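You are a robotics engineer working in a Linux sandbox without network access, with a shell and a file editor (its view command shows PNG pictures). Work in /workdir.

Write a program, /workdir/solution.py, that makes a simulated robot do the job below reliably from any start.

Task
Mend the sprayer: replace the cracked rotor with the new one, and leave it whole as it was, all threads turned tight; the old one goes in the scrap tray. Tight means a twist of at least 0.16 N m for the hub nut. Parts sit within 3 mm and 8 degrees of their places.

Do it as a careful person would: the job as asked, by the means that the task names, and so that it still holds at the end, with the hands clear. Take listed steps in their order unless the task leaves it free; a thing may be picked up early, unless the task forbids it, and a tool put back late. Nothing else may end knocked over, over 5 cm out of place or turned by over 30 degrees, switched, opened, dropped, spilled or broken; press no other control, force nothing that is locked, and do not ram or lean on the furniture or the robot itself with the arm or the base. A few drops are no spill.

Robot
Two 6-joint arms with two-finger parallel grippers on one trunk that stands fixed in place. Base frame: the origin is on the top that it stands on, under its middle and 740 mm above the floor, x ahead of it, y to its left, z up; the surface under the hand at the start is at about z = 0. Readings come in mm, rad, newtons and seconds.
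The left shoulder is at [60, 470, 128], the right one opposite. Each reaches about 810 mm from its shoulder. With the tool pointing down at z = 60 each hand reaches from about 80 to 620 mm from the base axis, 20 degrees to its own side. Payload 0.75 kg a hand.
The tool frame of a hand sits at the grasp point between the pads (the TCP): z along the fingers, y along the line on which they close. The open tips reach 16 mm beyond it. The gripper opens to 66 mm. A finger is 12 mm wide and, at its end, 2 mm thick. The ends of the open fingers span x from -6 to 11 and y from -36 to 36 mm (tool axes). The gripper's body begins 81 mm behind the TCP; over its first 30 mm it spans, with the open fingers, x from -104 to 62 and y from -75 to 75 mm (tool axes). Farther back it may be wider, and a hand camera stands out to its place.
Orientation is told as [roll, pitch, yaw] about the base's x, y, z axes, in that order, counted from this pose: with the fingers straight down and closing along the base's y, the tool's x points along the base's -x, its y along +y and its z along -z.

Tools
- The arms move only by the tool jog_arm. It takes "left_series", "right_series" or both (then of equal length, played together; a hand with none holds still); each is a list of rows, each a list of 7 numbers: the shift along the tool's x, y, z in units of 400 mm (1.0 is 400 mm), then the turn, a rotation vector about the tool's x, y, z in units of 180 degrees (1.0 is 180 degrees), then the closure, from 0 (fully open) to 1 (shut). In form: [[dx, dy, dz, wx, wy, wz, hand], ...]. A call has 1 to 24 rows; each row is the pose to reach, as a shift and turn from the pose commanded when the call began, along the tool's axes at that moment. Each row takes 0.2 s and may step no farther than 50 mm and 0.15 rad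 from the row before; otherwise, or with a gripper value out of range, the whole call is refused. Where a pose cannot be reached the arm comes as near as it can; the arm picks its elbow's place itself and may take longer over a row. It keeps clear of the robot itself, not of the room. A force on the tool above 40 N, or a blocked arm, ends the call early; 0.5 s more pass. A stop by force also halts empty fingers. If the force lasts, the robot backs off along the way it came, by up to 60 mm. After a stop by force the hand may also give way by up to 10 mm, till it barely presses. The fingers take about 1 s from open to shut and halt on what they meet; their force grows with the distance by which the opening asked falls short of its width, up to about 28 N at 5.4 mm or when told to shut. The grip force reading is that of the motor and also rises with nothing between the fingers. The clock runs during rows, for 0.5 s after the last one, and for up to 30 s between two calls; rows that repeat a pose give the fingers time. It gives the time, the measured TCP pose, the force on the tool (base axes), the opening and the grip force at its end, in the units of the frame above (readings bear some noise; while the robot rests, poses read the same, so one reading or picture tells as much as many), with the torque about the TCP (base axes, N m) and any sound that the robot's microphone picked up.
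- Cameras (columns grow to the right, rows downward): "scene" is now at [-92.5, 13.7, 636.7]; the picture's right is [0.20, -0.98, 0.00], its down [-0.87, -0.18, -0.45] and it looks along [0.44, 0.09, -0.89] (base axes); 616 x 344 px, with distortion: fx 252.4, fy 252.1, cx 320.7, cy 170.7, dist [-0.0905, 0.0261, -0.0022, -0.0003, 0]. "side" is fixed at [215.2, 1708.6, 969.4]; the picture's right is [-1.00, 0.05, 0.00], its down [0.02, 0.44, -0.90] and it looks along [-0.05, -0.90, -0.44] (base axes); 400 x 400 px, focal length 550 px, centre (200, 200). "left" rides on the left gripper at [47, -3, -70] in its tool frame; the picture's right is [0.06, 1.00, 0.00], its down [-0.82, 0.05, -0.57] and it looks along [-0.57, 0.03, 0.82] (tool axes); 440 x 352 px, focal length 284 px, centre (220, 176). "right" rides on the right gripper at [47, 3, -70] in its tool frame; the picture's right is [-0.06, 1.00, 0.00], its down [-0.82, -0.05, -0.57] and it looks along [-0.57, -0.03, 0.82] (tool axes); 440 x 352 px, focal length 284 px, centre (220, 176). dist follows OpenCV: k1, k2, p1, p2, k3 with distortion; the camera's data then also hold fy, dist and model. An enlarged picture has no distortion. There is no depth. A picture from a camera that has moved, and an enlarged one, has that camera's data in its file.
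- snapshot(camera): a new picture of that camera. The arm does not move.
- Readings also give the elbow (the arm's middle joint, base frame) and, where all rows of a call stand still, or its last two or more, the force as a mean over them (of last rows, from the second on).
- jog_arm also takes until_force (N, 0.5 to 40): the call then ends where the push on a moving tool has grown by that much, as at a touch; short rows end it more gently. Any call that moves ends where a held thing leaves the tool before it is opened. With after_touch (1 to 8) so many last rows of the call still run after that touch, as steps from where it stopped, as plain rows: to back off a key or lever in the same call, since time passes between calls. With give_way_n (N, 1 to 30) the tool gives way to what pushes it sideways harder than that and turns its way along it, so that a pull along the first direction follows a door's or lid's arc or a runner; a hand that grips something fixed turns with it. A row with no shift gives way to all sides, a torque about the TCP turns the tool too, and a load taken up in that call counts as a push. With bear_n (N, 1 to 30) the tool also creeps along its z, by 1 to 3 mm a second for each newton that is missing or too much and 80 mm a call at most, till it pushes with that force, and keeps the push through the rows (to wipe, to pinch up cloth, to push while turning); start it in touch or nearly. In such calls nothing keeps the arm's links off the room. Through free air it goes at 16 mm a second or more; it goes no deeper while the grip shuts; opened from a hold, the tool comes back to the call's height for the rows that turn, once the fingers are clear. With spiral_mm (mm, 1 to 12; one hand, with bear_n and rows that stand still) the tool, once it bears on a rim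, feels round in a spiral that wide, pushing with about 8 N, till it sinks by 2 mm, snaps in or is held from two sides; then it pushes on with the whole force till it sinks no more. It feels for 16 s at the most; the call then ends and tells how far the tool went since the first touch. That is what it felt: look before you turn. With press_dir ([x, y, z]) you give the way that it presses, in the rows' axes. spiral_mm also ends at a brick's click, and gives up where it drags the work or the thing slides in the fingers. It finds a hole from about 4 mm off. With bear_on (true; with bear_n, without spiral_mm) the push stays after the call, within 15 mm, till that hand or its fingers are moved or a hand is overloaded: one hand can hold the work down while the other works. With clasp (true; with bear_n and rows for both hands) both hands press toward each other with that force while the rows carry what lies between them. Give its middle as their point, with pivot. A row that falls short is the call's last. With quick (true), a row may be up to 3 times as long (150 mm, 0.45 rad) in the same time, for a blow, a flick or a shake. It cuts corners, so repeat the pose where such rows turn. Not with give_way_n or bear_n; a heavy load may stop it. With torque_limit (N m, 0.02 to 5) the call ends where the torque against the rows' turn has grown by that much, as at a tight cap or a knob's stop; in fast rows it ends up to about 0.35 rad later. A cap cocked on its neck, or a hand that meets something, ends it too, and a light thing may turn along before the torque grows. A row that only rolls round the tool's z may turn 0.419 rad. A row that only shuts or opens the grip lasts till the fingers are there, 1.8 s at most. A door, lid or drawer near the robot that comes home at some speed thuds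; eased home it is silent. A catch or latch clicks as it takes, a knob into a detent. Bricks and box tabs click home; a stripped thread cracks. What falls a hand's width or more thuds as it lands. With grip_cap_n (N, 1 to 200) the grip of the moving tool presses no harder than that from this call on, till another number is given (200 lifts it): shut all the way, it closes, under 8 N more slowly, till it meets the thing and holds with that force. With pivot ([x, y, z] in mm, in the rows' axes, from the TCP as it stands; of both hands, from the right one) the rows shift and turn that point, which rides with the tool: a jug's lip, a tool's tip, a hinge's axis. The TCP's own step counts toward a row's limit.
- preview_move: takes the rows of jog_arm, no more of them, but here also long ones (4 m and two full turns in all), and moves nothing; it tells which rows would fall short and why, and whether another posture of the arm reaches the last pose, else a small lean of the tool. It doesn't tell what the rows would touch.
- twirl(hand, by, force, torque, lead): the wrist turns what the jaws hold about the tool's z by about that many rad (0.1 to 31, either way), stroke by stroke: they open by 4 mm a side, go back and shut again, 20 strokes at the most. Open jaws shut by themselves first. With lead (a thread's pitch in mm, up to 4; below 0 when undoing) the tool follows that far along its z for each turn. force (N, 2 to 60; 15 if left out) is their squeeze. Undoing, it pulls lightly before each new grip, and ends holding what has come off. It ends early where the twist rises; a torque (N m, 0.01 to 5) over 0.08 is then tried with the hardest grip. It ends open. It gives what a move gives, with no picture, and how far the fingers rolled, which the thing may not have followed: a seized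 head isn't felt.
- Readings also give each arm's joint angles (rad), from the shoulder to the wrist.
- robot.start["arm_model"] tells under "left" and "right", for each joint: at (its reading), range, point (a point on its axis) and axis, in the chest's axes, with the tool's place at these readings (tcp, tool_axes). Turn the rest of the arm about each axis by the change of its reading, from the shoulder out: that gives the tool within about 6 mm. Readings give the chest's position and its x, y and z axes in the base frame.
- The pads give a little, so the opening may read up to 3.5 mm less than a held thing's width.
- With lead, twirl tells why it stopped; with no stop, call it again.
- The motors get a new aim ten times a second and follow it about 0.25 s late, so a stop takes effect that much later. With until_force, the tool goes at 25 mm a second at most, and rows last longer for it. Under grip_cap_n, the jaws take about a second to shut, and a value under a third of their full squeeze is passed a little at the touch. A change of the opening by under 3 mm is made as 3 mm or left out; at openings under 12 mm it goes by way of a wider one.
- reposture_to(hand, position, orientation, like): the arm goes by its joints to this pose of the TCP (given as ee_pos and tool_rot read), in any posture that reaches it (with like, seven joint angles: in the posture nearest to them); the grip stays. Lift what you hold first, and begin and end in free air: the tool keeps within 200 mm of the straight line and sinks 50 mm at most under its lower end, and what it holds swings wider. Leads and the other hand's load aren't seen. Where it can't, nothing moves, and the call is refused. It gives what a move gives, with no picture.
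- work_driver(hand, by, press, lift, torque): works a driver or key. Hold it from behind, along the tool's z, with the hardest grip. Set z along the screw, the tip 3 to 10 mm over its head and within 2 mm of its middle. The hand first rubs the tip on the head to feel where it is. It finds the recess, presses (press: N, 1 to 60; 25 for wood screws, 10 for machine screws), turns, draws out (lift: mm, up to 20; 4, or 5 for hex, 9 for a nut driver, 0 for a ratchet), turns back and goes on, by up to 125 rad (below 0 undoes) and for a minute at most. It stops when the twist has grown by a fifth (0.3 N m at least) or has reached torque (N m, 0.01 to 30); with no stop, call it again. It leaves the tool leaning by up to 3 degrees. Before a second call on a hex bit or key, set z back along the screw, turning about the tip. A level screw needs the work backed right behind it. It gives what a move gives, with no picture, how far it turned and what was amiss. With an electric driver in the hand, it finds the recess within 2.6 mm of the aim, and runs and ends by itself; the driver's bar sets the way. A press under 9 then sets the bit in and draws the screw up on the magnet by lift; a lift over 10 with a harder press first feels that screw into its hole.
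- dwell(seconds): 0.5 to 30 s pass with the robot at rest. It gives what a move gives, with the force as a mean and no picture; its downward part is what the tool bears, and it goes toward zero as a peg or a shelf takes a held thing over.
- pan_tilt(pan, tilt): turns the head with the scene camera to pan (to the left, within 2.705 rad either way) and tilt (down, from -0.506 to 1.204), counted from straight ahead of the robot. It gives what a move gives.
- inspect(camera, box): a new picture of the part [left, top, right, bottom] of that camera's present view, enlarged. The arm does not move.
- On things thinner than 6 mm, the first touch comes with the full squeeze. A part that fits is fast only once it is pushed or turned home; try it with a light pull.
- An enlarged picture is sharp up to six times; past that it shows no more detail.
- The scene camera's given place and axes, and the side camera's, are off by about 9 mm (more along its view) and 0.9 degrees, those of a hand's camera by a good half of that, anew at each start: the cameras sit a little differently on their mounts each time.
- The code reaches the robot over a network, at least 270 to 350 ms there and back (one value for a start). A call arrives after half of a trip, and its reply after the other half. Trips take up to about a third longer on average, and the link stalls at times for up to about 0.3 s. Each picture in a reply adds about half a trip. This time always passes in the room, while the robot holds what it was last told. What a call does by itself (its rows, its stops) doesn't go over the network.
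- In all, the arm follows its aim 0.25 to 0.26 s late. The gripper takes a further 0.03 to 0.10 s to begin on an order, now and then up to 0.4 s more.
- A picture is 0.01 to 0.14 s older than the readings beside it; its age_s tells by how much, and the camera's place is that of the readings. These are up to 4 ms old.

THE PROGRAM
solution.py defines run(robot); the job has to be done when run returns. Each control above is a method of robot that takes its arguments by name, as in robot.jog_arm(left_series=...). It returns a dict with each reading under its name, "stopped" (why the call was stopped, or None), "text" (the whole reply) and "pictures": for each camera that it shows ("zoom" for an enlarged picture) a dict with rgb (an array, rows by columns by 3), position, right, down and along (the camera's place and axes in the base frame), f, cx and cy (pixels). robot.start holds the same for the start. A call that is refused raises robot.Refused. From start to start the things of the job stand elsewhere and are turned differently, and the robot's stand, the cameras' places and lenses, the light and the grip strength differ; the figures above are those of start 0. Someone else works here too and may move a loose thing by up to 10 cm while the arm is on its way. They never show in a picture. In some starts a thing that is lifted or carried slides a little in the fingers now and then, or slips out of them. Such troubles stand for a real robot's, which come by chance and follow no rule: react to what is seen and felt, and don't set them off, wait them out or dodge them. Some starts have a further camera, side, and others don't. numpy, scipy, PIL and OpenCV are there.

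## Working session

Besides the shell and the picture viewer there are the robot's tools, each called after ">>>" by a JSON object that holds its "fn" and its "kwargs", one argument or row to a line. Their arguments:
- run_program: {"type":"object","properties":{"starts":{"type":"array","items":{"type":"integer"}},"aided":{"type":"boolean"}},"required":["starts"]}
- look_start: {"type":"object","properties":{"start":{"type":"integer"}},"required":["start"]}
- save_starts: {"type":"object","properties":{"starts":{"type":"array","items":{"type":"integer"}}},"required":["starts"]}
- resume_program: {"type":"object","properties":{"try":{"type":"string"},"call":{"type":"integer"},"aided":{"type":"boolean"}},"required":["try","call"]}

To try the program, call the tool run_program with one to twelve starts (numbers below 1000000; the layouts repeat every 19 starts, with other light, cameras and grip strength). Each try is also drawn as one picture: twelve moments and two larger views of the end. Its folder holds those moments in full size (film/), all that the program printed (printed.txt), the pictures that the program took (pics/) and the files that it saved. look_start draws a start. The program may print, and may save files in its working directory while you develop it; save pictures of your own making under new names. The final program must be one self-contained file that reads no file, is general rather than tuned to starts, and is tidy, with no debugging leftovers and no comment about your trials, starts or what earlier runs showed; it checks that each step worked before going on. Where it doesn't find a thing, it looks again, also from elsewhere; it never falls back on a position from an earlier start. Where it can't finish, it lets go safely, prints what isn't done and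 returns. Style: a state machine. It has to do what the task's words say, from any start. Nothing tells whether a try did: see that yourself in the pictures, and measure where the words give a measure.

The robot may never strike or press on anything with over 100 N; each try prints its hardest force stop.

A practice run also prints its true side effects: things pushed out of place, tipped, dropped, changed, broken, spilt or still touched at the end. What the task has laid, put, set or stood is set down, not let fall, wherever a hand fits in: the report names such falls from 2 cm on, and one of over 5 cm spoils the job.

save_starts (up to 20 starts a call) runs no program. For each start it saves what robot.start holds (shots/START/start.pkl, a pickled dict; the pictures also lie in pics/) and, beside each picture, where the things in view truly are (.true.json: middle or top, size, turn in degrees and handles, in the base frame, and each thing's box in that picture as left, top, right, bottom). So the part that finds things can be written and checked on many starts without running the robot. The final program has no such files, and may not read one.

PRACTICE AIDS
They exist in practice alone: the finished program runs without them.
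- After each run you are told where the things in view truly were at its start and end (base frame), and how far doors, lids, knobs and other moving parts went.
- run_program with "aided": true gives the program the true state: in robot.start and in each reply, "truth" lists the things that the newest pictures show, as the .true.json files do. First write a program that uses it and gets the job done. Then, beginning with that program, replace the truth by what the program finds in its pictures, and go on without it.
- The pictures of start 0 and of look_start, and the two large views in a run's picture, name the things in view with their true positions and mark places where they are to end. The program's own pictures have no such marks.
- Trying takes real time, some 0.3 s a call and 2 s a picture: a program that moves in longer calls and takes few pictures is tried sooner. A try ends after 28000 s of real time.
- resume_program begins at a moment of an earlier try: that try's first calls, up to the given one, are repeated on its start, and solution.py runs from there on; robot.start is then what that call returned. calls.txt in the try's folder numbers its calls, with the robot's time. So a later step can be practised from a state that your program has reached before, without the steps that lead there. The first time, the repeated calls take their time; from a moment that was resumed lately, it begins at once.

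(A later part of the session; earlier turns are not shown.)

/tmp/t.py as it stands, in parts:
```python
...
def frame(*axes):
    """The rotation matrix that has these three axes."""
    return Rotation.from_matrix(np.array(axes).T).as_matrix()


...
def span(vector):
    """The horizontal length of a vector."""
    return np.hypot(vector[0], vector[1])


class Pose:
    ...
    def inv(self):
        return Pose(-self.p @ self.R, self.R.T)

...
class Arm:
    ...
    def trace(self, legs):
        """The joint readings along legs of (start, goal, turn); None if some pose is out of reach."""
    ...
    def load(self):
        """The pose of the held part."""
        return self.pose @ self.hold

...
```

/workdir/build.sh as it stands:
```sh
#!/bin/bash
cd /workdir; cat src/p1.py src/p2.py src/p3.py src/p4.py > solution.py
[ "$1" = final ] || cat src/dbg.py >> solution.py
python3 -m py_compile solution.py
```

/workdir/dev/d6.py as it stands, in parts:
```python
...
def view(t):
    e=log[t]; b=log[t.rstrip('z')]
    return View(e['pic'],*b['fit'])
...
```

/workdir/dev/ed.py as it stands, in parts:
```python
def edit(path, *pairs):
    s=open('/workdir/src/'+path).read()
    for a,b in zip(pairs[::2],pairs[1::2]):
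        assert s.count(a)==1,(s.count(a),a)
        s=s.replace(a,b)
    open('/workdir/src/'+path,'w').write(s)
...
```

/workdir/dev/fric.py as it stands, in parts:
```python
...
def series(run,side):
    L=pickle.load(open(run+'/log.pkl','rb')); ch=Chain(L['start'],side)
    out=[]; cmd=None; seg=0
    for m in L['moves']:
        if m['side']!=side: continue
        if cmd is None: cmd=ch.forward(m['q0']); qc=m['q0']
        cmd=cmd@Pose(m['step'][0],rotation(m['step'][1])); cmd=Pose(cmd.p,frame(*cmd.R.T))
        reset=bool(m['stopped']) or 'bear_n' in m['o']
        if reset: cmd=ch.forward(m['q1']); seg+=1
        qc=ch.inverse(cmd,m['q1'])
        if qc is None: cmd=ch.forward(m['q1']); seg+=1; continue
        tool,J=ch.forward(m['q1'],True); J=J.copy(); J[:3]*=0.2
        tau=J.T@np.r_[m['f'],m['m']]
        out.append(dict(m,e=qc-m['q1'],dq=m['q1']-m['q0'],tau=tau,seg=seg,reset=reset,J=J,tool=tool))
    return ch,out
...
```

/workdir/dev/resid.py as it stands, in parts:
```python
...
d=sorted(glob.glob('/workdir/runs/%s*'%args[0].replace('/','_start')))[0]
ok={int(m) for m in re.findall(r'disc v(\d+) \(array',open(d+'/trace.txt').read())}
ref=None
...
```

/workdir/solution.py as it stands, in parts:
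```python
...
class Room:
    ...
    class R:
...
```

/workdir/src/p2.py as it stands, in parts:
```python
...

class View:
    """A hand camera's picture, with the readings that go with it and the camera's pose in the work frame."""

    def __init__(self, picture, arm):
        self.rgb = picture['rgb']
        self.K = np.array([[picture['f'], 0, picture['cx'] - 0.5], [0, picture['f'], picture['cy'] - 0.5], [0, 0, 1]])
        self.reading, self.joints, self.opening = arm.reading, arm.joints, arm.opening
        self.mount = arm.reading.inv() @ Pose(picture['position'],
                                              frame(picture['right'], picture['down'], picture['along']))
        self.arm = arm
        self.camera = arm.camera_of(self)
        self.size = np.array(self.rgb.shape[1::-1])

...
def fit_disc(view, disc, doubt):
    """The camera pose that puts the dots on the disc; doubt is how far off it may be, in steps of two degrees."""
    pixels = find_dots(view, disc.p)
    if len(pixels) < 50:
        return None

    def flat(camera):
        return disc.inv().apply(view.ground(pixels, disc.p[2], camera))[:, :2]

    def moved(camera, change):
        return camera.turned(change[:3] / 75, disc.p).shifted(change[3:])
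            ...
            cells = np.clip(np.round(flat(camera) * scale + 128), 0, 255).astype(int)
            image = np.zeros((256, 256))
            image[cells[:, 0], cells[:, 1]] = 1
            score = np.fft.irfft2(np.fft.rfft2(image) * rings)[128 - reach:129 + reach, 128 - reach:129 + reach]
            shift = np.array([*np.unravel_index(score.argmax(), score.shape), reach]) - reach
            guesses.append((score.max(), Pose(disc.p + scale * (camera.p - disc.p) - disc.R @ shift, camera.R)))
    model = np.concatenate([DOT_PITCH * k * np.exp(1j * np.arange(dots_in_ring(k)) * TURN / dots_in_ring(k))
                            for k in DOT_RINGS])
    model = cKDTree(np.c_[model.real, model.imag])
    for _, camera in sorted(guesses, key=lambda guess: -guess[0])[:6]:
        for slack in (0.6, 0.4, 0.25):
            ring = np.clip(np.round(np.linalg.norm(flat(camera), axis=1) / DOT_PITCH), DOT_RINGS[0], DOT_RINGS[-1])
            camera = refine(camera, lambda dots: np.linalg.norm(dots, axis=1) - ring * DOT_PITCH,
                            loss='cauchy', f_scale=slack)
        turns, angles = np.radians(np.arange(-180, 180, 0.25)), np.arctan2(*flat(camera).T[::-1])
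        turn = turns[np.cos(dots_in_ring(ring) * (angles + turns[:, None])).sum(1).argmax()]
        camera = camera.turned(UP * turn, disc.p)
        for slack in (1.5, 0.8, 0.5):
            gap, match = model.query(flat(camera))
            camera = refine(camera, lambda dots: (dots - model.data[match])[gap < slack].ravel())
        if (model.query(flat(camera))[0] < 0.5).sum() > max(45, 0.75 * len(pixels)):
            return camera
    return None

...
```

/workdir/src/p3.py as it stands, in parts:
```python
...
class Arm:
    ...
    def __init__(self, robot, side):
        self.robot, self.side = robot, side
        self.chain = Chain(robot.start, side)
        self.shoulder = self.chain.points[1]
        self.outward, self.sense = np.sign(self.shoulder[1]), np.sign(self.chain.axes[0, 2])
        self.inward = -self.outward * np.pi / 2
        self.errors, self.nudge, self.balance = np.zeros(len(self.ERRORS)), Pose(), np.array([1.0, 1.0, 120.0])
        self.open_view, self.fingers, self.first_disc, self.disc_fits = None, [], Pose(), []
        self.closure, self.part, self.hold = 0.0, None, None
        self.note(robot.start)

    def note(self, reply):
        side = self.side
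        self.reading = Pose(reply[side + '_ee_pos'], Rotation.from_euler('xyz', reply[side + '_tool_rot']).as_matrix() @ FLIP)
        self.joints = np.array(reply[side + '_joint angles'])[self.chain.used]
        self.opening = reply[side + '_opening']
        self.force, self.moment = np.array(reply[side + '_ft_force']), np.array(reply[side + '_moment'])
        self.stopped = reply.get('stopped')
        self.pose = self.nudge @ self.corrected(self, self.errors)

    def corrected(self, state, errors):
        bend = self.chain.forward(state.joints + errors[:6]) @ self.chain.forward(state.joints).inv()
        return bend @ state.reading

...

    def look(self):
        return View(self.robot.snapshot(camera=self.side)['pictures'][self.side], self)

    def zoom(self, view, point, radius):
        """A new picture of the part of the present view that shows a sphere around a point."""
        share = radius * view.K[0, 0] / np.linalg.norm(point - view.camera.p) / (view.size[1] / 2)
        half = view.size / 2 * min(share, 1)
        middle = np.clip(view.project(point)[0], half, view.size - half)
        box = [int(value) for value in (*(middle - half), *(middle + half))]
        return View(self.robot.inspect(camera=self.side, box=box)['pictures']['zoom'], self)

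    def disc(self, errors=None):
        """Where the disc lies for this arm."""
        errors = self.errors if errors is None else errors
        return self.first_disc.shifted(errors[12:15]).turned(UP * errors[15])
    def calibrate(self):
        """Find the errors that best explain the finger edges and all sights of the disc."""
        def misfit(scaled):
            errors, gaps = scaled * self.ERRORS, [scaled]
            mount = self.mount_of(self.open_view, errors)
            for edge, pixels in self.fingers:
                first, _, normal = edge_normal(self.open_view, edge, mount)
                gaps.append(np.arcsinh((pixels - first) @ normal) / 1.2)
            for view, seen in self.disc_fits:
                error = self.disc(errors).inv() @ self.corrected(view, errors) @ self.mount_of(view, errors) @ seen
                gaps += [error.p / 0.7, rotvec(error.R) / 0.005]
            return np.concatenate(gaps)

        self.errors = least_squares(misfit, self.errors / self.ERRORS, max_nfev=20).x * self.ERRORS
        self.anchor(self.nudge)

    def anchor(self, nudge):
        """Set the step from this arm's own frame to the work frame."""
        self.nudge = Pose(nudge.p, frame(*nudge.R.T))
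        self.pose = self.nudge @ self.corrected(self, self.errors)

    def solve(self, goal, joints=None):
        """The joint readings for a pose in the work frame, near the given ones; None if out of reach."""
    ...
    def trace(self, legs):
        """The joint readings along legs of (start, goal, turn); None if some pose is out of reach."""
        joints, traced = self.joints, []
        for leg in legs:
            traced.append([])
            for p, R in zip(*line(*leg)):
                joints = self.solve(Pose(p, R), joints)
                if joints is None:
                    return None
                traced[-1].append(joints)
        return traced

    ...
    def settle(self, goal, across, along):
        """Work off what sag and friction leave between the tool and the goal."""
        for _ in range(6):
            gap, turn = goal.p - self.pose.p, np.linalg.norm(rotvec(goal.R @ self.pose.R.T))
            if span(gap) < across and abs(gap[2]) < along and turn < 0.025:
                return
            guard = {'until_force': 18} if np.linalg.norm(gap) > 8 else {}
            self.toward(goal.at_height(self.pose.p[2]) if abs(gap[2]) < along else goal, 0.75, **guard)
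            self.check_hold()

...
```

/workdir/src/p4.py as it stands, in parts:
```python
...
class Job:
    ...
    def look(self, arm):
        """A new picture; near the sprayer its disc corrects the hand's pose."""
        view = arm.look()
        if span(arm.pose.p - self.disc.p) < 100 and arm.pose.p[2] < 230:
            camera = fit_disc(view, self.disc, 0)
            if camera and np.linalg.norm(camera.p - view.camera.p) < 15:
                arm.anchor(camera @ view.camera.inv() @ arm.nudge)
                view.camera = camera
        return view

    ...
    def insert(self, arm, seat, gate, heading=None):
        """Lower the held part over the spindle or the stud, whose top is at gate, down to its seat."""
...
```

>>> {"fn": "resume_program", "kwargs": {
  "try": "020_start28",
  "call": 201,
  "aided": true
}}

```text
start 28: the program ran to its end; ended at 409 s after 35 calls; force stops 0; side effects: wash arm is still touched; picture: runs/021_start28/film.png
truly, at the start (base frame, mm): new rotor middle [389.0, 226.0, 11.0], turned 169.0 degrees; thrust ring middle [398.0, 50.0, 103.0], turned -90.0 degrees; hub nut middle [398.0, 50.0, 123.0], turned -90.0 degrees; cracked rotor middle [398.0, 50.0, 86.0], turned -90.0 degrees; wash scrap tray top [469.0, -293.0, 4.0], turned 5.0 degrees; long chime bar middle [108.0, -90.0, 3.0], turned -95.0 degrees; short chime bar middle [48.0, 130.0, 3.0], turned -79.0 degrees; scrap tray middle [469.0, -293.0, 18.0], turned 5.0 degrees
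truly, at the end (base frame, mm): new rotor middle [394.0, 53.0, 152.0], turned 90.0 degrees; thrust ring middle [227.0, 150.0, 6.0], turned -89.0 degrees; hub nut middle [220.0, 50.0, 14.0], turned 112.0 degrees; cracked rotor middle [469.0, -293.0, 15.0], turned -174.0 degrees; wash scrap tray top [469.0, -293.0, 4.0], turned 5.0 degrees; leaflet middle [708.0, 49.0, 133.0], turned -90.0 degrees; long chime bar middle [108.0, -90.0, 3.0], turned -95.0 degrees; scrap tray middle [469.0, -293.0, 18.0], turned 5.0 degrees; short chime bar middle [48.0, 130.0, 3.0], turned -79.0 degrees
98 -0.7 ] pose [409.42  43.81 167.36] d [ -8.51  11.61 -16.97] [0.11 0.3  0.03] mount [ 47.65  -2.69 -70.05] f [ 3.3 -3.3  0.3]
dwell10 q [ 0.9   0.89  0.35 -0.06  1.98 -0.7 ] pose [409.18  43.88 169.68] d [ -8.59  11.49 -17.12] [0.07 0.34 0.02] mount [ 47.98  -2.58 -69.81] f [ 1.2 -2.1  0.4]
down q [ 0.9   0.87  0.42 -0.06  1.94 -0.69] pose [407.99  45.43 161.16] d [ -7.85  10.53 -16.53] [0.06 0.26 0.  ] mount [ 48.1   -2.81 -69.4 ] f [ 1.3 -2.4 -0.6]
down q [ 0.9   0.85  0.47 -0.06  1.9  -0.69] pose [408.49  44.8  156.79] d [ -7.11   9.67 -16.18] [0.06 0.24 0.01] mount [ 47.88  -2.57 -69.94] f [ 6.  -8.9  1.2]
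down q [ 0.9   0.84  0.52 -0.06  1.87 -0.69] pose [408.04  45.6  150.09] d [ -6.7    9.17 -15.98] [ 0.09  0.23 -0.04] mount [ 47.67  -2.61 -70.12] f [ 7.6 -8.7  1.2]
down q [ 0.9   0.82  0.57 -0.06  1.83 -0.69] pose [407.63  46.29 144.06] d [ -5.99   8.65 -15.64] [ 0.08  0.24 -0.01] mount [ 47.98  -3.09 -69.8 ] f [ 7.7 -9.2  0.8]
up q [ 0.9   0.83  0.51 -0.06  1.87 -0.69] pose [407.7   46.07 155.05] d [ -6.73   9.58 -16.2 ] [ 0.05  0.28 -0.01] mount [ 48.08  -2.98 -70.77] f [-1.4  1.2 -2.3]
up q [ 0.9   0.85  0.41 -0.06  1.94 -0.69] pose [409.06  44.87 172.79] d [ -7.95  10.47 -16.79] [0.13 0.23 0.02] mount [ 47.69  -2.81 -70.8 ] f [-3.1  4.3 -3.1]
up q [ 0.9   0.91  0.28 -0.06  2.01 -0.7 ] pose [409.39  44.47 179.03] d [ -8.46  10.82 -16.22] [-0.03  0.21  0.02] mount [ 47.74  -2.54 -71.43] f [-0.1 -0.5 -0.4]
up q [ 0.9   0.91  0.28 -0.06  2.01 -0.7 ] pose [409.19  44.58 179.53] d [ -9.04  11.59 -17.45] [0.12 0.32 0.05] mount [ 47.74  -2.47 -70.12] f [ 0.1  0.9 -0.6]
up q [ 0.9   0.9   0.27 -0.06  2.02 -0.7 ] pose [408.17  45.81 186.44] d [ -8.14  10.79 -17.  ] [0.14 0.29 0.02] mount [ 47.56  -2.69 -69.96] f [-2.3  3.  -1.3]
down none [ 0.9   0.85  0.43 -0.06  1.93 -0.69] [408.63  45.37 166.09]
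down q [ 0.9   0.82  0.52 -0.06  1.88 -0.69] pose [406.31  48.29 159.86] d [ -6.71   9.33 -15.95] [ 0.1   0.26 -0.03] mount [ 47.44  -2.49 -69.97] f [ 3.8 -4.9  1. ]
down q [ 0.9   0.81  0.58 -0.06  1.83 -0.69] pose [406.47  48.16 148.29] d [ -6.05   8.59 -15.42] [ 0.09  0.28 -0.02] mount [ 47.71  -2.9  -69.51] f [ 6.9 -9.4  1.6]
back q [ 0.91  0.78  0.6  -0.06  1.82 -0.69] pose [403.79  48.11 160.11] d [ -6.01   8.55 -15.69] [ 0.14  0.28 -0.03] mount [ 47.53  -2.48 -69.18] f [-4.8  6.4 -3.3]
dwell3 q [ 0.91  0.78  0.59 -0.06  1.82 -0.69] pose [404.15  47.62 159.75] d [ -6.06   8.71 -15.77] [ 0.07  0.25 -0.02] mount [ 47.77  -2.68 -69.67] f [-4.   5.8 -3.1]
```

```bash
cd /workdir && head -5 runs/021_start28/printed.txt; sed -n 198,210p runs/021_start28/calls.txt; ls runs/021_start28/pics | head; cat runs/021_start28/pics/*left*.json | head -c 1500
```

```text
a q [ 0.9   0.89  0.35 -0.06  1.98 -0.7 ] pose [408.17  45.4  172.63] d [-4.44  5.78  0.52] [-2.55 -1.97  0.05] mount [ 45.5   -1.19 -65.61] f [-0.4  1.1 -1.3]
b q [ 0.9   0.89  0.35 -0.06  1.98 -0.7 ] pose [408.17  45.4  172.63] d [ -8.8   11.41 -17.07] [0.07 0.27 0.04] mount [ 45.79  -1.29 -64.28] f [-0.4  1.1 -1.3]
dwell3 q [ 0.9   0.9   0.34 -0.06  1.98 -0.7 ] pose [409.42  43.81 167.36] d [ -8.51  11.61 -16.97] [0.11 0.3  0.03] mount [ 47.65  -2.69 -70.05] f [ 3.3 -3.3  0.3]
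dwell10 q [ 0.9   0.89  0.35 -0.06  1.98 -0.7 ] pose [409.18  43.88 169.68] d [ -8.59  11.49 -17.12] [0.07 0.34 0.02] mount [ 47.98  -2.58 -69.81] f [ 1.2 -2.1  0.4]
down q [ 0.9   0.87  0.42 -0.06  1.94 -0.69] pose [407.99  45.43 161.16] d [ -7.85  10.53 -16.53] [0.06 0.26 0.  ] mount [ 48.1   -2.81 -69.4 ] f [ 1.3 -2.4 -0.6]
198 346.2 s snapshot
199 348.9 s jog_arm
200 352.1 s jog_arm
201 354.6 s jog_arm
202 354.9 s snapshot
203 356.8 s snapshot
204 361.4 s dwell
205 361.7 s snapshot
206 373.4 s dwell
207 373.7 s snapshot
208 375.3 s jog_arm
209 375.6 s snapshot
210 377.4 s jog_arm
239_left.json
239_left.png
240_left.json
240_left.png
242_left.json
242_left.png
245_left.json
245_left.png
247_left.json
247_left.png
{"position": [400.9, 92.8, 241.8], "right": [0.9987, 0.0506, 0.0029], "down": [0.0424, -0.8641, 0.5015], "along": [0.0279, -0.5008, -0.8652], "f": 283.5, "cx": 220.0, "cy": 176.0, "age_s": 0.033}{"position": [400.8, 93.2, 240.5], "right": [0.9987, 0.0505, 0.0001], "down": [0.0438, -0.8662, 0.4978], "along": [0.0253, -0.4972, -0.8672], "f": 283.5, "cx": 220.0, "cy": 176.0, "age_s": 0.044}{"position": [400.4, 92.9, 241.2], "right": [0.9987, 0.0504, 0.0011], "down": [0.0432, -0.8658, 0.4985], "along": [0.026, -0.4978, -0.867], "f": 283.5, "cx": 220.0, "cy": 176.0, "age_s": 0.033}{"position": [400.1, 93.4, 243.2], "right": [0.9987, 0.0502, 0.004], "down": [0.0414, -0.8647, 0.5006], "along": [0.0285, -0.4997, -0.8657], "f": 283.5, "cx": 220.0, "cy": 176.0, "age_s": 0.039}{"position": [399.8, 94.0, 235.1], "right": [0.9987, 0.0498, -0.0043], "down": [0.0455, -0.8701, 0.4908], "along": [0.0206, -0.4904, -0.8713], "f": 283.5, "cx": 220.0, "cy": 176.0, "age_s": 0.046}{"position": [400.5, 93.2, 231.1], "right": [0.9988, 0.0487, 0.0012], "down": [0.0417, -0.8668, 0.497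], "along": [0.0252, -0.4964, -0.8677], "f": 283.5, "cx": 220.0, "cy": 176.0, "age_s": 0.043}{"position": [400.5, 93.4, 224.8], "right": [0.9988, 0.0488, -0.0008], "down": [0.0428, -0.8681, 0.4946], "along": [0.0235, -0.494, -0.8691], "f": 283.5, "cx": 220.0, "cy": 176.0, "age_s": 0.05}{"position": [400.0, 94.0, 218.7], "right": [0.9988, 0.0474, -0.0011], "down": [0.0418, -0.8686, 0.4938], "along": [0.0225, -0.4933, -0.869
```

```bash
cd /workdir && cat > dev/mounts.py <<'E'
"""mounts.py RUN... : how far the arm moved between the reply and the picture"""
import sys,re,pickle,glob,numpy as np
np.set_printoptions(suppress=True,precision=1,linewidth=200)
allv=[]
for d in sorted(glob.glob('/workdir/runs/%s_*'%sys.argv[1])):
    L=pickle.load(open(d+'/log.pkl','rb')); tr=open(d+'/trace.txt').read()
    disc={int(a):b for a,b in re.findall(r'disc v(\d+) (.*)',tr)}
    for side in ('left','right'):
        V=[v for v in L['views'] if v['side']==side and v['K'][0,0]<300]
        med=np.median([v['mount'][0] for v in V],axis=0)
        for v in V:
            dev=np.linalg.norm(v['mount'][0]-med); allv.append(dev)
            m=[m for m in L['moves'] if m['side']==side and m['n']<v['call']][-1]
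            if dev>float(sys.argv[2]): print(d[-7:],side[0],v['id'],v['where'][:40].ljust(40),'dev %.1f'%dev,'elbow %.2f'%m['q1'][2],re.sub(r'array|\s+',' ',disc.get(v['id'],'')))
print(len(allv),np.percentile(allv,[25,50,75,90,95,99]))
E
python3 dev/mounts.py 020 2.0
```

```text
start24 r 36 scrap_old_rotor>take>grasp>approach      dev 5.0 elbow 0.34 ( ([0.7, 6.2, 0.4]),  ([ 0.6, -0.3, -0.1]))
start26 r 36 scrap_old_rotor>take>grasp>approach      dev 2.4 elbow 0.45 ( ([-1.7, 2.4, -0.1]),  ([ 0.3, 0.2, -0. ]))
start26 r 37 scrap_old_rotor>take>grasp>approach      dev 2.3 elbow 0.72 ( ([ 0.2, -0.1, -0.2]),  ([ 0., -0., -0.]))
start26 r 38 scrap_old_rotor>take>grasp>approach      dev 2.6 elbow 0.82 ( ([ 0.2, -0.1, -0.1]),  ([-0., 0., -0.]))
start26 r 39 scrap_old_rotor>take>lift>look_at_load   dev 2.3 elbow 0.53 ( ([-0.4, 0.6, 0.2]),  ([-0.1, 0.1, 0. ]))
start27 l 22 unscrew_nut>grip_nut>confirm             dev 3.2 elbow 0.77 ( ([-0.3, -0.3, 0.1]),  ([-0.1, 0. , -0. ]))
start27 l 61 fit_ring>fit_on_spindle>leave_on_spindle dev 2.2 elbow 0.79 ( ([ 0.1, -0.1, 0.1]),  ([ 0. , 0. , -0.1]))
start27 r 10 survey>learn_arm                         dev 2.6 elbow 0.28 ( ([ 4.2, -13. , -2.7]),  ([ 0.3, -0.5, -0.3]))
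start27 r 41 scrap_old_rotor>set_down>look_at_load    dev 2.2 elbow 1.64 
start27 r 42 scrap_old_rotor>set_down                 dev 2.1 elbow 1.64 
start28 l 15 survey>learn_arm                         dev 7.1 elbow 0.27 ( ([ 3.1, -6.2, 10.4]),  ([-1.3, -1. , 0.1]))
start28 l 48 fit_new_rotor>fit_on_spindle>insert>look dev 5.2 elbow 0.35 ( ([ 2.4, -2.2, 16.2]),  ([-3.2, -2.1, 0.3]))
start28 l 50 fit_new_rotor>fit_on_spindle>insert>look dev 3.6 elbow 0.62 None
start28 l 51 fit_new_rotor>fit_on_spindle>take>grasp> dev 4.7 elbow 0.47 None
start28 l 105 fit_ring>fit_on_spindle>insert>look_at_l dev 3.2 elbow 0.44 ( ([-0.5, -0.3, 7.4]),  ([-1.1, -1. , 0. ]))
start28 l 116 fit_ring>fit_on_spindle>take>grasp>appro dev 6.7 elbow 0.49 None
start28 l 131 start_nut>insert>look_at_load            dev 6.5 elbow 0.42 ( ([ 1.4, -2.5, 5.2]),  ([-1.1, 1.3, -0.1]))
start33 r 36 scrap_old_rotor>take>grasp>approach      dev 4.1 elbow 0.36 ( ([-1.8, 0.6, -0.5]),  ([ 0.6, -0.7, -0.1]))
start47 l 15 survey>learn_arm                         dev 5.6 elbow 0.31 None
start47 l 16 survey>learn_arm                         dev 5.2 elbow 0.36 ( ([-0.4, -1.2, -0.1]),  ([-0.9, 0.8, 0.2]))
start47 l 17 unscrew_nut>grip_nut>confirm             dev 4.0 elbow 0.36 ( ([-0. , -0.3, 0.3]),  ([-0.1, 0.2, 0.2]))
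start47 l 51 fit_new_rotor>fit_on_spindle>insert>look dev 3.4 elbow 0.38 None
start47 l 60 fit_ring>fit_on_spindle>insert>look_at_l dev 9.7 elbow 0.36 None
start47 l 69 start_nut>insert>look_at_load            dev 6.4 elbow 0.38 None
start47 r 39 scrap_old_rotor>take>grasp>approach      dev 2.4 elbow 0.58 ( ([ 2.3, -1.5, -0.7]),  ([-0.7, 0.1, 0. ]))
start47 r 40 scrap_old_rotor>take>grasp>approach      dev 3.0 elbow 0.77 ( ([0. , 0.4, 0.5]),  ([0., 0., 0.]))
start47 r 41 scrap_old_rotor>take>grasp>approach      dev 2.1 elbow 0.83 ( ([ 0.2, -0.2, -0.6]),  ([ 0., 0., -0.]))
start47 r 42 scrap_old_rotor>take>lift>look_at_load   dev 2.3 elbow 0.59 ( ([-0.1, 0.3, 0.4]),  ([-0.3, 0. , 0. ]))
start51 l 79 check>confirm                            dev 2.1 elbow 1.05 ( ([ 1.5, -0.6, 0. ]),  ([0.2, 0.1, 0.1]))
start53 l 72 start_nut>insert>look_at_load            dev 2.1 elbow 1.15 ( ([-0.7, 0.5, 0.5]),  ([-0.1, -0.1, -0. ]))
start56 l 67 start_nut>insert>look_at_load            dev 2.3 elbow 1.42 ( ([ 0.2, -0.1, -0.1]),  ([ 0., -0., 0.]))
1010 [0.5 0.7 1.  1.4 1.7 4.1]
```

```bash
cd /workdir && python3 - <<'E'
import pickle,glob,numpy as np,re,collections
F=collections.defaultdict(list)
for d in sorted(glob.glob('runs/020_*')+glob.glob('runs/019_*')):
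    try: L=pickle.load(open(d+'/log.pkl','rb'))
    except Exception: continue
    for m in L['moves']:
        if 'settle' in m['where']: F[m['where'].split('>')[-3]].append((m['f'][2],d[5:],m['n']))
for k,v in F.items():
    v.sort(); print(k,len(v),np.percentile([x[0] for x in v],[1,50,95,99]).round(1),v[-8:])
c=collections.Counter()
for d in sorted(glob.glob('runs/020_*')):
    if d.endswith('28'): continue
    L=pickle.load(open(d+'/log.pkl','rb')); tr=open(d+'/trace.txt').read()
    for a,b in re.findall(r'disc v(\d+) (.*)',tr):
        w=L['views'][int(a)]['where']; c[w,b=='None']+=1
for k in sorted(c): print(k,c[k])
E
```

```text
grip_nut 412 [-2.5  0.   2.   2.3] [(np.float64(2.3), '020_start24', 40), (np.float64(2.3), '020_start47', 348), (np.float64(2.3), '020_start51', 320), (np.float64(2.3), '020_start56', 70), (np.float64(2.4), '020_start24', 83), (np.float64(2.4), '020_start36', 88), (np.float64(2.5), '020_start47', 77), (np.float64(2.6), '020_start28', 42)]
approach 312 [-2.7  0.5  2.1  2.4] [(np.float64(2.3), '020_start44', 156), (np.float64(2.3), '020_start47', 143), (np.float64(2.3), '020_start56', 230), (np.float64(2.4), '020_start27', 248), (np.float64(2.4), '020_start56', 115), (np.float64(2.5), '020_start28', 656), (np.float64(2.5), '020_start51', 271), (np.float64(3.0), '020_start53', 298)]
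insert 498 [-3.9  0.6  4.3 16.6] [(np.float64(15.3), '020_start28', 292), (np.float64(16.6), '020_start28', 210), (np.float64(16.6), '020_start28', 261), (np.float64(18.2), '020_start28', 211), (np.float64(19.3), '020_start28', 293), (np.float64(19.8), '020_start28', 295), (np.float64(22.0), '020_start28', 212), (np.float64(27.0), '020_start28', 213)]
('check>confirm', False) 11
('fit_new_rotor>fit_on_spindle>insert>look_at_load', False) 43
('fit_new_rotor>fit_on_spindle>insert>look_at_load', True) 1
('fit_new_rotor>fit_on_spindle>leave_on_spindle>confirm', False) 11
('fit_ring>fit_on_spindle>insert>look_at_load', False) 43
('fit_ring>fit_on_spindle>insert>look_at_load', True) 1
('fit_ring>fit_on_spindle>leave_on_spindle>confirm', False) 11
('park_nut>park>take>lift>look_at_load', False) 12
('park_ring>park>take>grasp>approach', False) 33
('park_ring>park>take>lift>look_at_load', False) 11
('recover>find', False) 1
('scrap_old_rotor>take>grasp>approach', False) 39
('scrap_old_rotor>take>lift>look_at_load', False) 10
('scrap_old_rotor>take>lift>look_at_load', True) 1
('start_nut>insert>look_at_load', False) 47
('start_nut>insert>look_at_load', True) 1
('survey>learn_arm', False) 54
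('survey>learn_arm', True) 1
('survey>learn_arm>zoom', False) 22
('tighten_nut>confirm', False) 11
('tighten_nut>grip_nut>confirm', False) 77
('unscrew_nut>grip_nut>confirm', False) 89
('unscrew_nut>lift>look_at_load', False) 11
```

```bash
cd /workdir && rm -rf src_v20 && cp -r src src_v20 && python3 - <<'E'
import sys; sys.path.insert(0,'dev'); from ed import *
edit('p2.py',
'''class View:
    """A hand camera's picture, with the readings that go with it and the camera's pose in the work frame."""
''','''def camera_pose(picture):
    return Pose(picture['position'], frame(picture['right'], picture['down'], picture['along']))


class View:
    """A hand camera's picture, with the readings that go with it and the camera's pose in the work frame."""
''',
'''        self.mount = arm.reading.inv() @ Pose(picture['position'],
                                              frame(picture['right'], picture['down'], picture['along']))
''','''        self.mount = arm.reading.inv() @ camera_pose(picture)
''',
'''    """The camera pose that puts the dots on the disc; doubt is how far off it may be, in steps of two degrees."""
''','''    """The camera pose that puts the dots on the disc.

    Doubt is how far off the view's camera may be, in steps of two degrees; from three on, the disc may have any turn.
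    """
''',
'''        turns, angles = np.radians(np.arange(-180, 180, 0.25)), np.arctan2(*flat(camera).T[::-1])
''','''        angles = np.arctan2(*flat(camera).T[::-1])
''',
'''    model = cKDTree(np.c_[model.real, model.imag])
''','''    model = cKDTree(np.c_[model.real, model.imag])
    turns = np.radians(np.arange(-180, 180, 0.25) if doubt > 2 else np.arange(-20, 20, 0.25))
''')
edit('p3.py',
'''        self.note(robot.start)

''','''        self.note(robot.start)
        self.mount = self.reading.inv() @ camera_pose(robot.start['pictures'][side])

''',
'''    def look(self):
        return View(self.robot.snapshot(camera=self.side)['pictures'][self.side], self)
''','''    def look(self):
        """A new picture, taken once the arm is at rest; with a nearly straight elbow it sways for a while."""
        at_rest = self.joints[2] > 0.55
        for _ in range(4):
            if not at_rest:
                self.note(self.robot.dwell(seconds=1.5))
            picture = self.robot.snapshot(camera=self.side)['pictures'][self.side]
            before, self.reading = self.reading, camera_pose(picture) @ self.mount.inv()
            at_rest = np.linalg.norm(self.reading.p - before.p) < 2.8
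            if at_rest:
                break
        self.anchor(self.nudge)
        return View(picture, self)
''',
'''                joints = self.solve(Pose(p, R), joints)
                if joints is None:
                    return None
                traced[-1].append(joints)
''','''                before, joints = joints, self.solve(Pose(p, R), joints)
                if joints is None:
                    return None
                traced[-1] += list(np.linspace(before, joints, int(abs(joints - before)[2] / 0.14) + 2)[1:])
''',
'''        """Work off what sag and friction leave between the tool and the goal."""
''','''        """Work off what sag and friction leave between the tool and the goal, unless it rests on something."""
''',
'''            if span(gap) < across and abs(gap[2]) < along and turn < 0.025:
''','''            if span(gap) < across and abs(gap[2]) < along and turn < 0.025 or self.force[2] > 8:
''')
edit('p4.py',
'''            camera = fit_disc(view, self.disc, 0)
            if camera and np.linalg.norm(camera.p - view.camera.p) < 15:
''','''            camera = fit_disc(view, self.disc, 0) or fit_disc(view, self.disc, 1)
            if camera and np.linalg.norm(camera.p - view.camera.p) < 25:
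''')
E
grep -n "rest = self.reading.inv" src/p3.py; ./build.sh
```

```text
131:        rest = self.reading.inv() @ self.chain.forward(self.joints)
```

```bash
cd /workdir && python3 - <<'E'
import sys; sys.path.insert(0,'dev'); from ed import *
edit('p3.py',
'''        self.stopped = reply.get('stopped')
        self.pose = self.nudge @ self.corrected(self, self.errors)
''','''        self.stopped = reply.get('stopped')
        self.refresh()

    def refresh(self):
        self.pose = self.nudge @ self.corrected(self, self.errors)
''',
'''        self.anchor(self.nudge)
        return View(picture, self)
''','''        self.refresh()
        return View(picture, self)
''',
'''max_nfev=20).x * self.ERRORS
        self.anchor(self.nudge)
''','''max_nfev=20).x * self.ERRORS
        self.refresh()
''',
'''        self.nudge = Pose(nudge.p, frame(*nudge.R.T))
        self.pose = self.nudge @ self.corrected(self, self.errors)
''','''        self.nudge = Pose(nudge.p, frame(*nudge.R.T))
        self.refresh()
''')
E
./build.sh; python3 -c "import ast;ast.parse(open('solution.py').read())"
```

```text
(no output)
```

>>> {"fn": "run_program", "kwargs": {
  "starts": [28,47,39,46,55,66,58,65,74,60,63,68],
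  "aided": true
}}

```text
start 28: the program ran to its end; ended at 644 s after 383 calls; force stops 0; side effects: none; picture: runs/022_start28/film.png
truly, at the start (base frame, mm): new rotor middle [389.0, 226.0, 11.0], turned 169.0 degrees; thrust ring middle [398.0, 50.0, 103.0], turned -90.0 degrees; hub nut middle [398.0, 50.0, 123.0], turned -90.0 degrees; cracked rotor middle [398.0, 50.0, 86.0], turned -90.0 degrees; wash scrap tray top [469.0, -293.0, 4.0], turned 5.0 degrees; long chime bar middle [108.0, -90.0, 3.0], turned -95.0 degrees; short chime bar middle [48.0, 130.0, 3.0], turned -79.0 degrees; scrap tray middle [469.0, -293.0, 18.0], turned 5.0 degrees
truly, at the end (base frame, mm): new rotor middle [398.0, 51.0, 86.0], turned 90.0 degrees; thrust ring middle [398.0, 51.0, 103.0], turned -89.0 degrees; hub nut middle [398.0, 50.0, 123.0], turned -58.0 degrees; cracked rotor middle [469.0, -296.0, 15.0], turned -174.0 degrees; wash scrap tray top [469.0, -297.0, 4.0], turned 5.0 degrees; scrap tray middle [469.0, -297.0, 18.0], turned 5.0 degrees; short chime bar middle [48.0, 130.0, 3.0], turned -79.0 degrees; long chime bar middle [108.0, -90.0, 3.0], turned -95.0 degrees
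The hub nut is on its seat, tightened to a reading of 0.46 N m.
The sprayer is mended.

start 47: the program ran to its end; ended at 727 s after 398 calls; force stops 0; side effects: none; picture: runs/022_start47/film.png
truly, at the start (base frame, mm): new rotor middle [389.0, 226.0, 11.0], turned 169.0 degrees; thrust ring middle [398.0, 50.0, 103.0], turned -90.0 degrees; hub nut middle [398.0, 50.0, 123.0], turned -90.0 degrees; cracked rotor middle [398.0, 50.0, 86.0], turned -90.0 degrees; wash scrap tray top [469.0, -293.0, 4.0], turned 5.0 degrees; long chime bar middle [108.0, -90.0, 3.0], turned -95.0 degrees; short chime bar middle [48.0, 130.0, 3.0], turned -79.0 degrees; scrap tray middle [469.0, -293.0, 18.0], turned 5.0 degrees
truly, at the end (base frame, mm): new rotor middle [398.0, 51.0, 86.0], turned 90.0 degrees; thrust ring middle [398.0, 51.0, 103.0], turned -88.0 degrees; hub nut middle [398.0, 50.0, 123.0], turned -74.0 degrees; cracked rotor middle [466.0, -293.0, 15.0], turned -174.0 degrees; wash scrap tray top [469.0, -293.0, 4.0], turned 5.0 degrees; scrap tray middle [469.0, -293.0, 18.0], turned 5.0 degrees; long chime bar middle [108.0, -90.0, 3.0], turned -95.0 degrees; short chime bar middle [48.0, 130.0, 3.0], turned -79.0 degrees
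fit_new_rotor: the new rotor slipped out of the left hand
The hub nut is on its seat, tightened to a reading of 0.48 N m.
The sprayer is mended.

start 39: the program ran to its end; ended at 617 s after 349 calls; force stops 0; side effects: none; picture: runs/022_start39/film.png
truly, at the start (base frame, mm): new rotor middle [378.0, 343.0, 11.0], turned 57.0 degrees; thrust ring middle [398.0, 50.0, 103.0], turned -90.0 degrees; hub nut middle [398.0, 50.0, 123.0], turned -90.0 degrees; cracked rotor middle [398.0, 50.0, 86.0], turned -90.0 degrees; wash scrap tray top [330.0, -260.0, 4.0], turned 22.0 degrees; scrap tray middle [330.0, -260.0, 18.0], turned 22.0 degrees; long chime bar middle [108.0, -90.0, 3.0], turned -95.0 degrees; short chime bar middle [48.0, 130.0, 3.0], turned -79.0 degrees; leaflet middle [675.0, 41.0, 133.0], turned -78.0 degrees
truly, at the end (base frame, mm): new rotor middle [399.0, 50.0, 86.0], turned 90.0 degrees; thrust ring middle [398.0, 50.0, 103.0], turned -89.0 degrees; hub nut middle [398.0, 50.0, 123.0], turned -54.0 degrees; cracked rotor middle [334.0, -258.0, 15.0], turned -157.0 degrees; wash scrap tray top [330.0, -260.0, 4.0], turned 22.0 degrees; scrap tray middle [330.0, -260.0, 18.0], turned 22.0 degrees; short chime bar middle [48.0, 130.0, 3.0], turned -79.0 degrees; long chime bar middle [108.0, -90.0, 3.0], turned -95.0 degrees
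The hub nut is on its seat, tightened to a reading of 0.48 N m.
The sprayer is mended.

start 46: the program ran to its end; ended at 652 s after 369 calls; force stops 0; side effects: none; picture: runs/022_start46/film.png
truly, at the start (base frame, mm): new rotor middle [253.0, 338.0, 11.0], turned -107.0 degrees; thrust ring middle [398.0, 50.0, 103.0], turned -90.0 degrees; hub nut middle [398.0, 50.0, 123.0], turned -90.0 degrees; cracked rotor middle [398.0, 50.0, 86.0], turned -90.0 degrees; wash scrap tray top [512.0, -235.0, 4.0], turned 1.0 degrees; long chime bar middle [108.0, -90.0, 3.0], turned -95.0 degrees; short chime bar middle [48.0, 130.0, 3.0], turned -79.0 degrees; scrap tray middle [512.0, -235.0, 18.0], turned 1.0 degrees; leaflet middle [658.0, 121.0, 133.0], turned -88.0 degrees
truly, at the end (base frame, mm): new rotor middle [398.0, 50.0, 86.0], turned -90.0 degrees; thrust ring middle [399.0, 49.0, 103.0], turned -89.0 degrees; hub nut middle [398.0, 50.0, 123.0], turned -53.0 degrees; cracked rotor middle [514.0, -232.0, 15.0], turned -179.0 degrees; wash scrap tray top [512.0, -235.0, 4.0], turned 1.0 degrees; long chime bar middle [108.0, -90.0, 3.0], turned -95.0 degrees; short chime bar middle [48.0, 130.0, 3.0], turned -79.0 degrees; scrap tray middle [512.0, -235.0, 18.0], turned 1.0 degrees
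The hub nut is on its seat, tightened to a reading of 0.45 N m.
The sprayer is mended.

start 55: the program ran to its end; ended at 338 s after 179 calls; force stops 0; side effects: none; picture: runs/022_start55/film.png
truly, at the start (base frame, mm): new rotor middle [403.0, 285.0, 11.0], turned 160.0 degrees; thrust ring middle [398.0, 50.0, 103.0], turned -90.0 degrees; hub nut middle [398.0, 50.0, 123.0], turned -90.0 degrees; cracked rotor middle [398.0, 50.0, 86.0], turned -90.0 degrees; wash scrap tray top [360.0, -307.0, 4.0], turned 10.0 degrees; long chime bar middle [108.0, -90.0, 3.0], turned -95.0 degrees; scrap tray middle [360.0, -307.0, 18.0], turned 10.0 degrees; short chime bar middle [48.0, 130.0, 3.0], turned -79.0 degrees
truly, at the end (base frame, mm): new rotor middle [403.0, 285.0, 11.0], turned 160.0 degrees; thrust ring middle [243.0, 167.0, 6.0], turned -90.0 degrees; hub nut middle [222.0, 56.0, 14.0], turned 114.0 degrees; cracked rotor middle [373.0, -304.0, 15.0], turned -171.0 degrees; wash scrap tray top [360.0, -307.0, 4.0], turned 10.0 degrees; scrap tray middle [360.0, -307.0, 18.0], turned 10.0 degrees; short chime bar middle [48.0, 130.0, 3.0], turned -79.0 degrees; long chime bar middle [108.0, -90.0, 3.0], turned -95.0 degrees
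fit_new_rotor: the right arm cannot reach that far
fit_new_rotor: the right arm cannot reach that far
fit_new_rotor: the right arm cannot reach that far
fit_new_rotor: the right arm cannot reach that far
fit_new_rotor: the right arm cannot reach that far
fit_new_rotor: the right arm cannot reach that far
withdraw: the right arm cannot reach that far
Not done: fit the new rotor, refit the thrust ring, refit and tighten the hub nut.

start 66: the program ran to its end; ended at 647 s after 348 calls; force stops 0; side effects: none; picture: runs/022_start66/film.png
truly, at the start (base frame, mm): new rotor middle [389.0, 226.0, 11.0], turned 169.0 degrees; thrust ring middle [398.0, 50.0, 103.0], turned -90.0 degrees; hub nut middle [398.0, 50.0, 123.0], turned -90.0 degrees; cracked rotor middle [398.0, 50.0, 86.0], turned -90.0 degrees; wash scrap tray top [469.0, -293.0, 4.0], turned 5.0 degrees; long chime bar middle [108.0, -90.0, 3.0], turned -95.0 degrees; short chime bar middle [48.0, 130.0, 3.0], turned -79.0 degrees; scrap tray middle [469.0, -293.0, 18.0], turned 5.0 degrees
truly, at the end (base frame, mm): new rotor middle [398.0, 51.0, 86.0], turned 90.0 degrees; thrust ring middle [399.0, 50.0, 103.0], turned -90.0 degrees; hub nut middle [398.0, 50.0, 123.0], turned -65.0 degrees; cracked rotor middle [468.0, -294.0, 15.0], turned -174.0 degrees; wash scrap tray top [469.0, -293.0, 4.0], turned 5.0 degrees; scrap tray middle [469.0, -293.0, 18.0], turned 5.0 degrees; long chime bar middle [108.0, -90.0, 3.0], turned -95.0 degrees; short chime bar middle [48.0, 130.0, 3.0], turned -79.0 degrees
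The hub nut is on its seat, tightened to a reading of 0.46 N m.
The sprayer is mended.

start 58: the program ran to its end; ended at 680 s after 409 calls; force stops 0; side effects: none; picture: runs/022_start58/film.png
truly, at the start (base frame, mm): new rotor middle [378.0, 343.0, 11.0], turned 57.0 degrees; thrust ring middle [398.0, 50.0, 103.0], turned -90.0 degrees; hub nut middle [398.0, 50.0, 123.0], turned -90.0 degrees; cracked rotor middle [398.0, 50.0, 86.0], turned -90.0 degrees; wash scrap tray top [330.0, -260.0, 4.0], turned 22.0 degrees; scrap tray middle [330.0, -260.0, 18.0], turned 22.0 degrees; long chime bar middle [108.0, -90.0, 3.0], turned -95.0 degrees; short chime bar middle [48.0, 130.0, 3.0], turned -79.0 degrees
truly, at the end (base frame, mm): new rotor middle [398.0, 50.0, 86.0], turned 90.0 degrees; thrust ring middle [398.0, 51.0, 103.0], turned -89.0 degrees; hub nut middle [398.0, 50.0, 123.0], turned 127.0 degrees; cracked rotor middle [323.0, -261.0, 15.0], turned -157.0 degrees; wash scrap tray top [330.0, -260.0, 4.0], turned 22.0 degrees; scrap tray middle [330.0, -260.0, 18.0], turned 22.0 degrees; long chime bar middle [108.0, -90.0, 3.0], turned -95.0 degrees; short chime bar middle [48.0, 130.0, 3.0], turned -79.0 degrees
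The hub nut is on its seat, tightened to a reading of 0.49 N m.
The sprayer is mended.

start 65: the program ran to its end; ended at 351 s after 191 calls; force stops 0; side effects: none; picture: runs/022_start65/film.png
truly, at the start (base frame, mm): new rotor middle [253.0, 338.0, 11.0], turned -107.0 degrees; thrust ring middle [398.0, 50.0, 103.0], turned -90.0 degrees; hub nut middle [398.0, 50.0, 123.0], turned -90.0 degrees; cracked rotor middle [398.0, 50.0, 86.0], turned -90.0 degrees; wash scrap tray top [512.0, -235.0, 4.0], turned 1.0 degrees; long chime bar middle [108.0, -90.0, 3.0], turned -95.0 degrees; short chime bar middle [48.0, 130.0, 3.0], turned -79.0 degrees; scrap tray middle [512.0, -235.0, 18.0], turned 1.0 degrees
truly, at the end (base frame, mm): new rotor middle [253.0, 338.0, 11.0], turned -107.0 degrees; thrust ring middle [381.0, 245.0, 6.0], turned -90.0 degrees; hub nut middle [222.0, 73.0, 14.0], turned 113.0 degrees; cracked rotor middle [513.0, -235.0, 15.0], turned -179.0 degrees; wash scrap tray top [512.0, -234.0, 4.0], turned 1.0 degrees; scrap tray middle [512.0, -234.0, 18.0], turned 1.0 degrees; leaflet middle [658.0, 121.0, 133.0], turned -88.0 degrees; short chime bar middle [48.0, 130.0, 3.0], turned -79.0 degrees
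fit_new_rotor: the right arm cannot reach that far
fit_new_rotor: the right arm cannot reach that far
fit_new_rotor: the right arm cannot reach that far
fit_new_rotor: the right arm cannot reach that far
fit_new_rotor: the right arm cannot reach that far
fit_new_rotor: the right arm cannot reach that far
withdraw: the right arm cannot reach that far
Not done: fit the new rotor, refit the thrust ring, refit and tighten the hub nut.

start 74: the program ran to its end; ended at 676 s after 394 calls; force stops 0; side effects: none; picture: runs/022_start74/film.png
truly, at the start (base frame, mm): new rotor middle [403.0, 285.0, 11.0], turned 160.0 degrees; thrust ring middle [398.0, 50.0, 103.0], turned -90.0 degrees; hub nut middle [398.0, 50.0, 123.0], turned -90.0 degrees; cracked rotor middle [398.0, 50.0, 86.0], turned -90.0 degrees; wash scrap tray top [360.0, -307.0, 4.0], turned 10.0 degrees; long chime bar middle [108.0, -90.0, 3.0], turned -95.0 degrees; short chime bar middle [48.0, 130.0, 3.0], turned -79.0 degrees; scrap tray middle [360.0, -307.0, 18.0], turned 10.0 degrees
truly, at the end (base frame, mm): new rotor middle [398.0, 51.0, 86.0], turned 90.0 degrees; thrust ring middle [398.0, 49.0, 103.0], turned -91.0 degrees; hub nut middle [398.0, 50.0, 123.0], turned -66.0 degrees; cracked rotor middle [366.0, -308.0, 15.0], turned -171.0 degrees; wash scrap tray top [360.0, -307.0, 4.0], turned 10.0 degrees; scrap tray middle [360.0, -307.0, 18.0], turned 10.0 degrees; short chime bar middle [48.0, 130.0, 3.0], turned -79.0 degrees; long chime bar middle [108.0, -90.0, 3.0], turned -95.0 degrees
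start_nut: the thread did not catch
The hub nut is on its seat, tightened to a reading of 0.57 N m.
The sprayer is mended.

start 60: the program ran to its end; ended at 636 s after 365 calls; force stops 0; side effects: none; picture: runs/022_start60/film.png
truly, at the start (base frame, mm): new rotor middle [271.0, 228.0, 11.0], turned 3.0 degrees; thrust ring middle [298.0, 50.0, 103.0], turned -90.0 degrees; hub nut middle [298.0, 50.0, 123.0], turned -90.0 degrees; cracked rotor middle [298.0, 50.0, 86.0], turned -90.0 degrees; wash scrap tray top [289.0, -256.0, 4.0], turned 15.0 degrees; leaflet middle [563.0, 152.0, 133.0], turned -95.0 degrees; scrap tray middle [289.0, -256.0, 18.0], turned 15.0 degrees; long chime bar middle [8.0, -90.0, 3.0], turned -95.0 degrees
truly, at the end (base frame, mm): new rotor middle [298.0, 51.0, 86.0], turned 90.0 degrees; thrust ring middle [297.0, 50.0, 103.0], turned -90.0 degrees; hub nut middle [298.0, 50.0, 123.0], turned -144.0 degrees; cracked rotor middle [285.0, -259.0, 15.0], turned -165.0 degrees; wash scrap tray top [289.0, -256.0, 4.0], turned 15.0 degrees; scrap tray middle [289.0, -256.0, 18.0], turned 15.0 degrees
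The hub nut is on its seat, tightened to a reading of 0.51 N m.
The sprayer is mended.

start 63: the program ran to its end; ended at 699 s after 386 calls; force stops 0; side effects: none; picture: runs/022_start63/film.png
truly, at the start (base frame, mm): new rotor middle [264.0, 307.0, 11.0], turned -119.0 degrees; thrust ring middle [298.0, 50.0, 103.0], turned -90.0 degrees; hub nut middle [298.0, 50.0, 123.0], turned -90.0 degrees; cracked rotor middle [298.0, 50.0, 86.0], turned -90.0 degrees; wash scrap tray top [329.0, -302.0, 4.0], turned 8.0 degrees; leaflet middle [520.0, 156.0, 133.0], turned -81.0 degrees; scrap tray middle [329.0, -302.0, 18.0], turned 8.0 degrees; long chime bar middle [8.0, -90.0, 3.0], turned -95.0 degrees; short chime bar middle [-52.0, 130.0, 3.0], turned -79.0 degrees
truly, at the end (base frame, mm): new rotor middle [297.0, 51.0, 86.0], turned -90.0 degrees; thrust ring middle [297.0, 50.0, 103.0], turned -89.0 degrees; hub nut middle [298.0, 50.0, 123.0], turned -57.0 degrees; cracked rotor middle [323.0, -305.0, 15.0], turned -172.0 degrees; wash scrap tray top [329.0, -302.0, 4.0], turned 8.0 degrees; scrap tray middle [329.0, -302.0, 18.0], turned 8.0 degrees; leaflet middle [520.0, 156.0, 133.0], turned -81.0 degrees
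The hub nut is on its seat, tightened to a reading of 0.44 N m.
The sprayer is mended.

start 68: the program ran to its end; ended at 657 s after 377 calls; force stops 0; side effects: none; picture: runs/022_start68/film.png
truly, at the start (base frame, mm): new rotor middle [203.0, 312.0, 11.0], turned 20.0 degrees; thrust ring middle [198.0, 50.0, 103.0], turned -90.0 degrees; hub nut middle [198.0, 50.0, 123.0], turned -90.0 degrees; cracked rotor middle [198.0, 50.0, 86.0], turned -90.0 degrees; leaflet middle [508.0, 55.0, 133.0], turned -92.0 degrees
truly, at the end (base frame, mm): new rotor middle [198.0, 49.0, 86.0], turned 90.0 degrees; thrust ring middle [198.0, 50.0, 103.0], turned -90.0 degrees; hub nut middle [198.0, 50.0, 123.0], turned -143.0 degrees; cracked rotor middle [47.0, -232.0, 15.0], turned -7.0 degrees; wash scrap tray top [59.0, -233.0, 4.0], turned -7.0 degrees; scrap tray middle [59.0, -233.0, 18.0], turned -7.0 degrees
The hub nut is on its seat, tightened to a reading of 0.52 N m.
The sprayer is mended.
```

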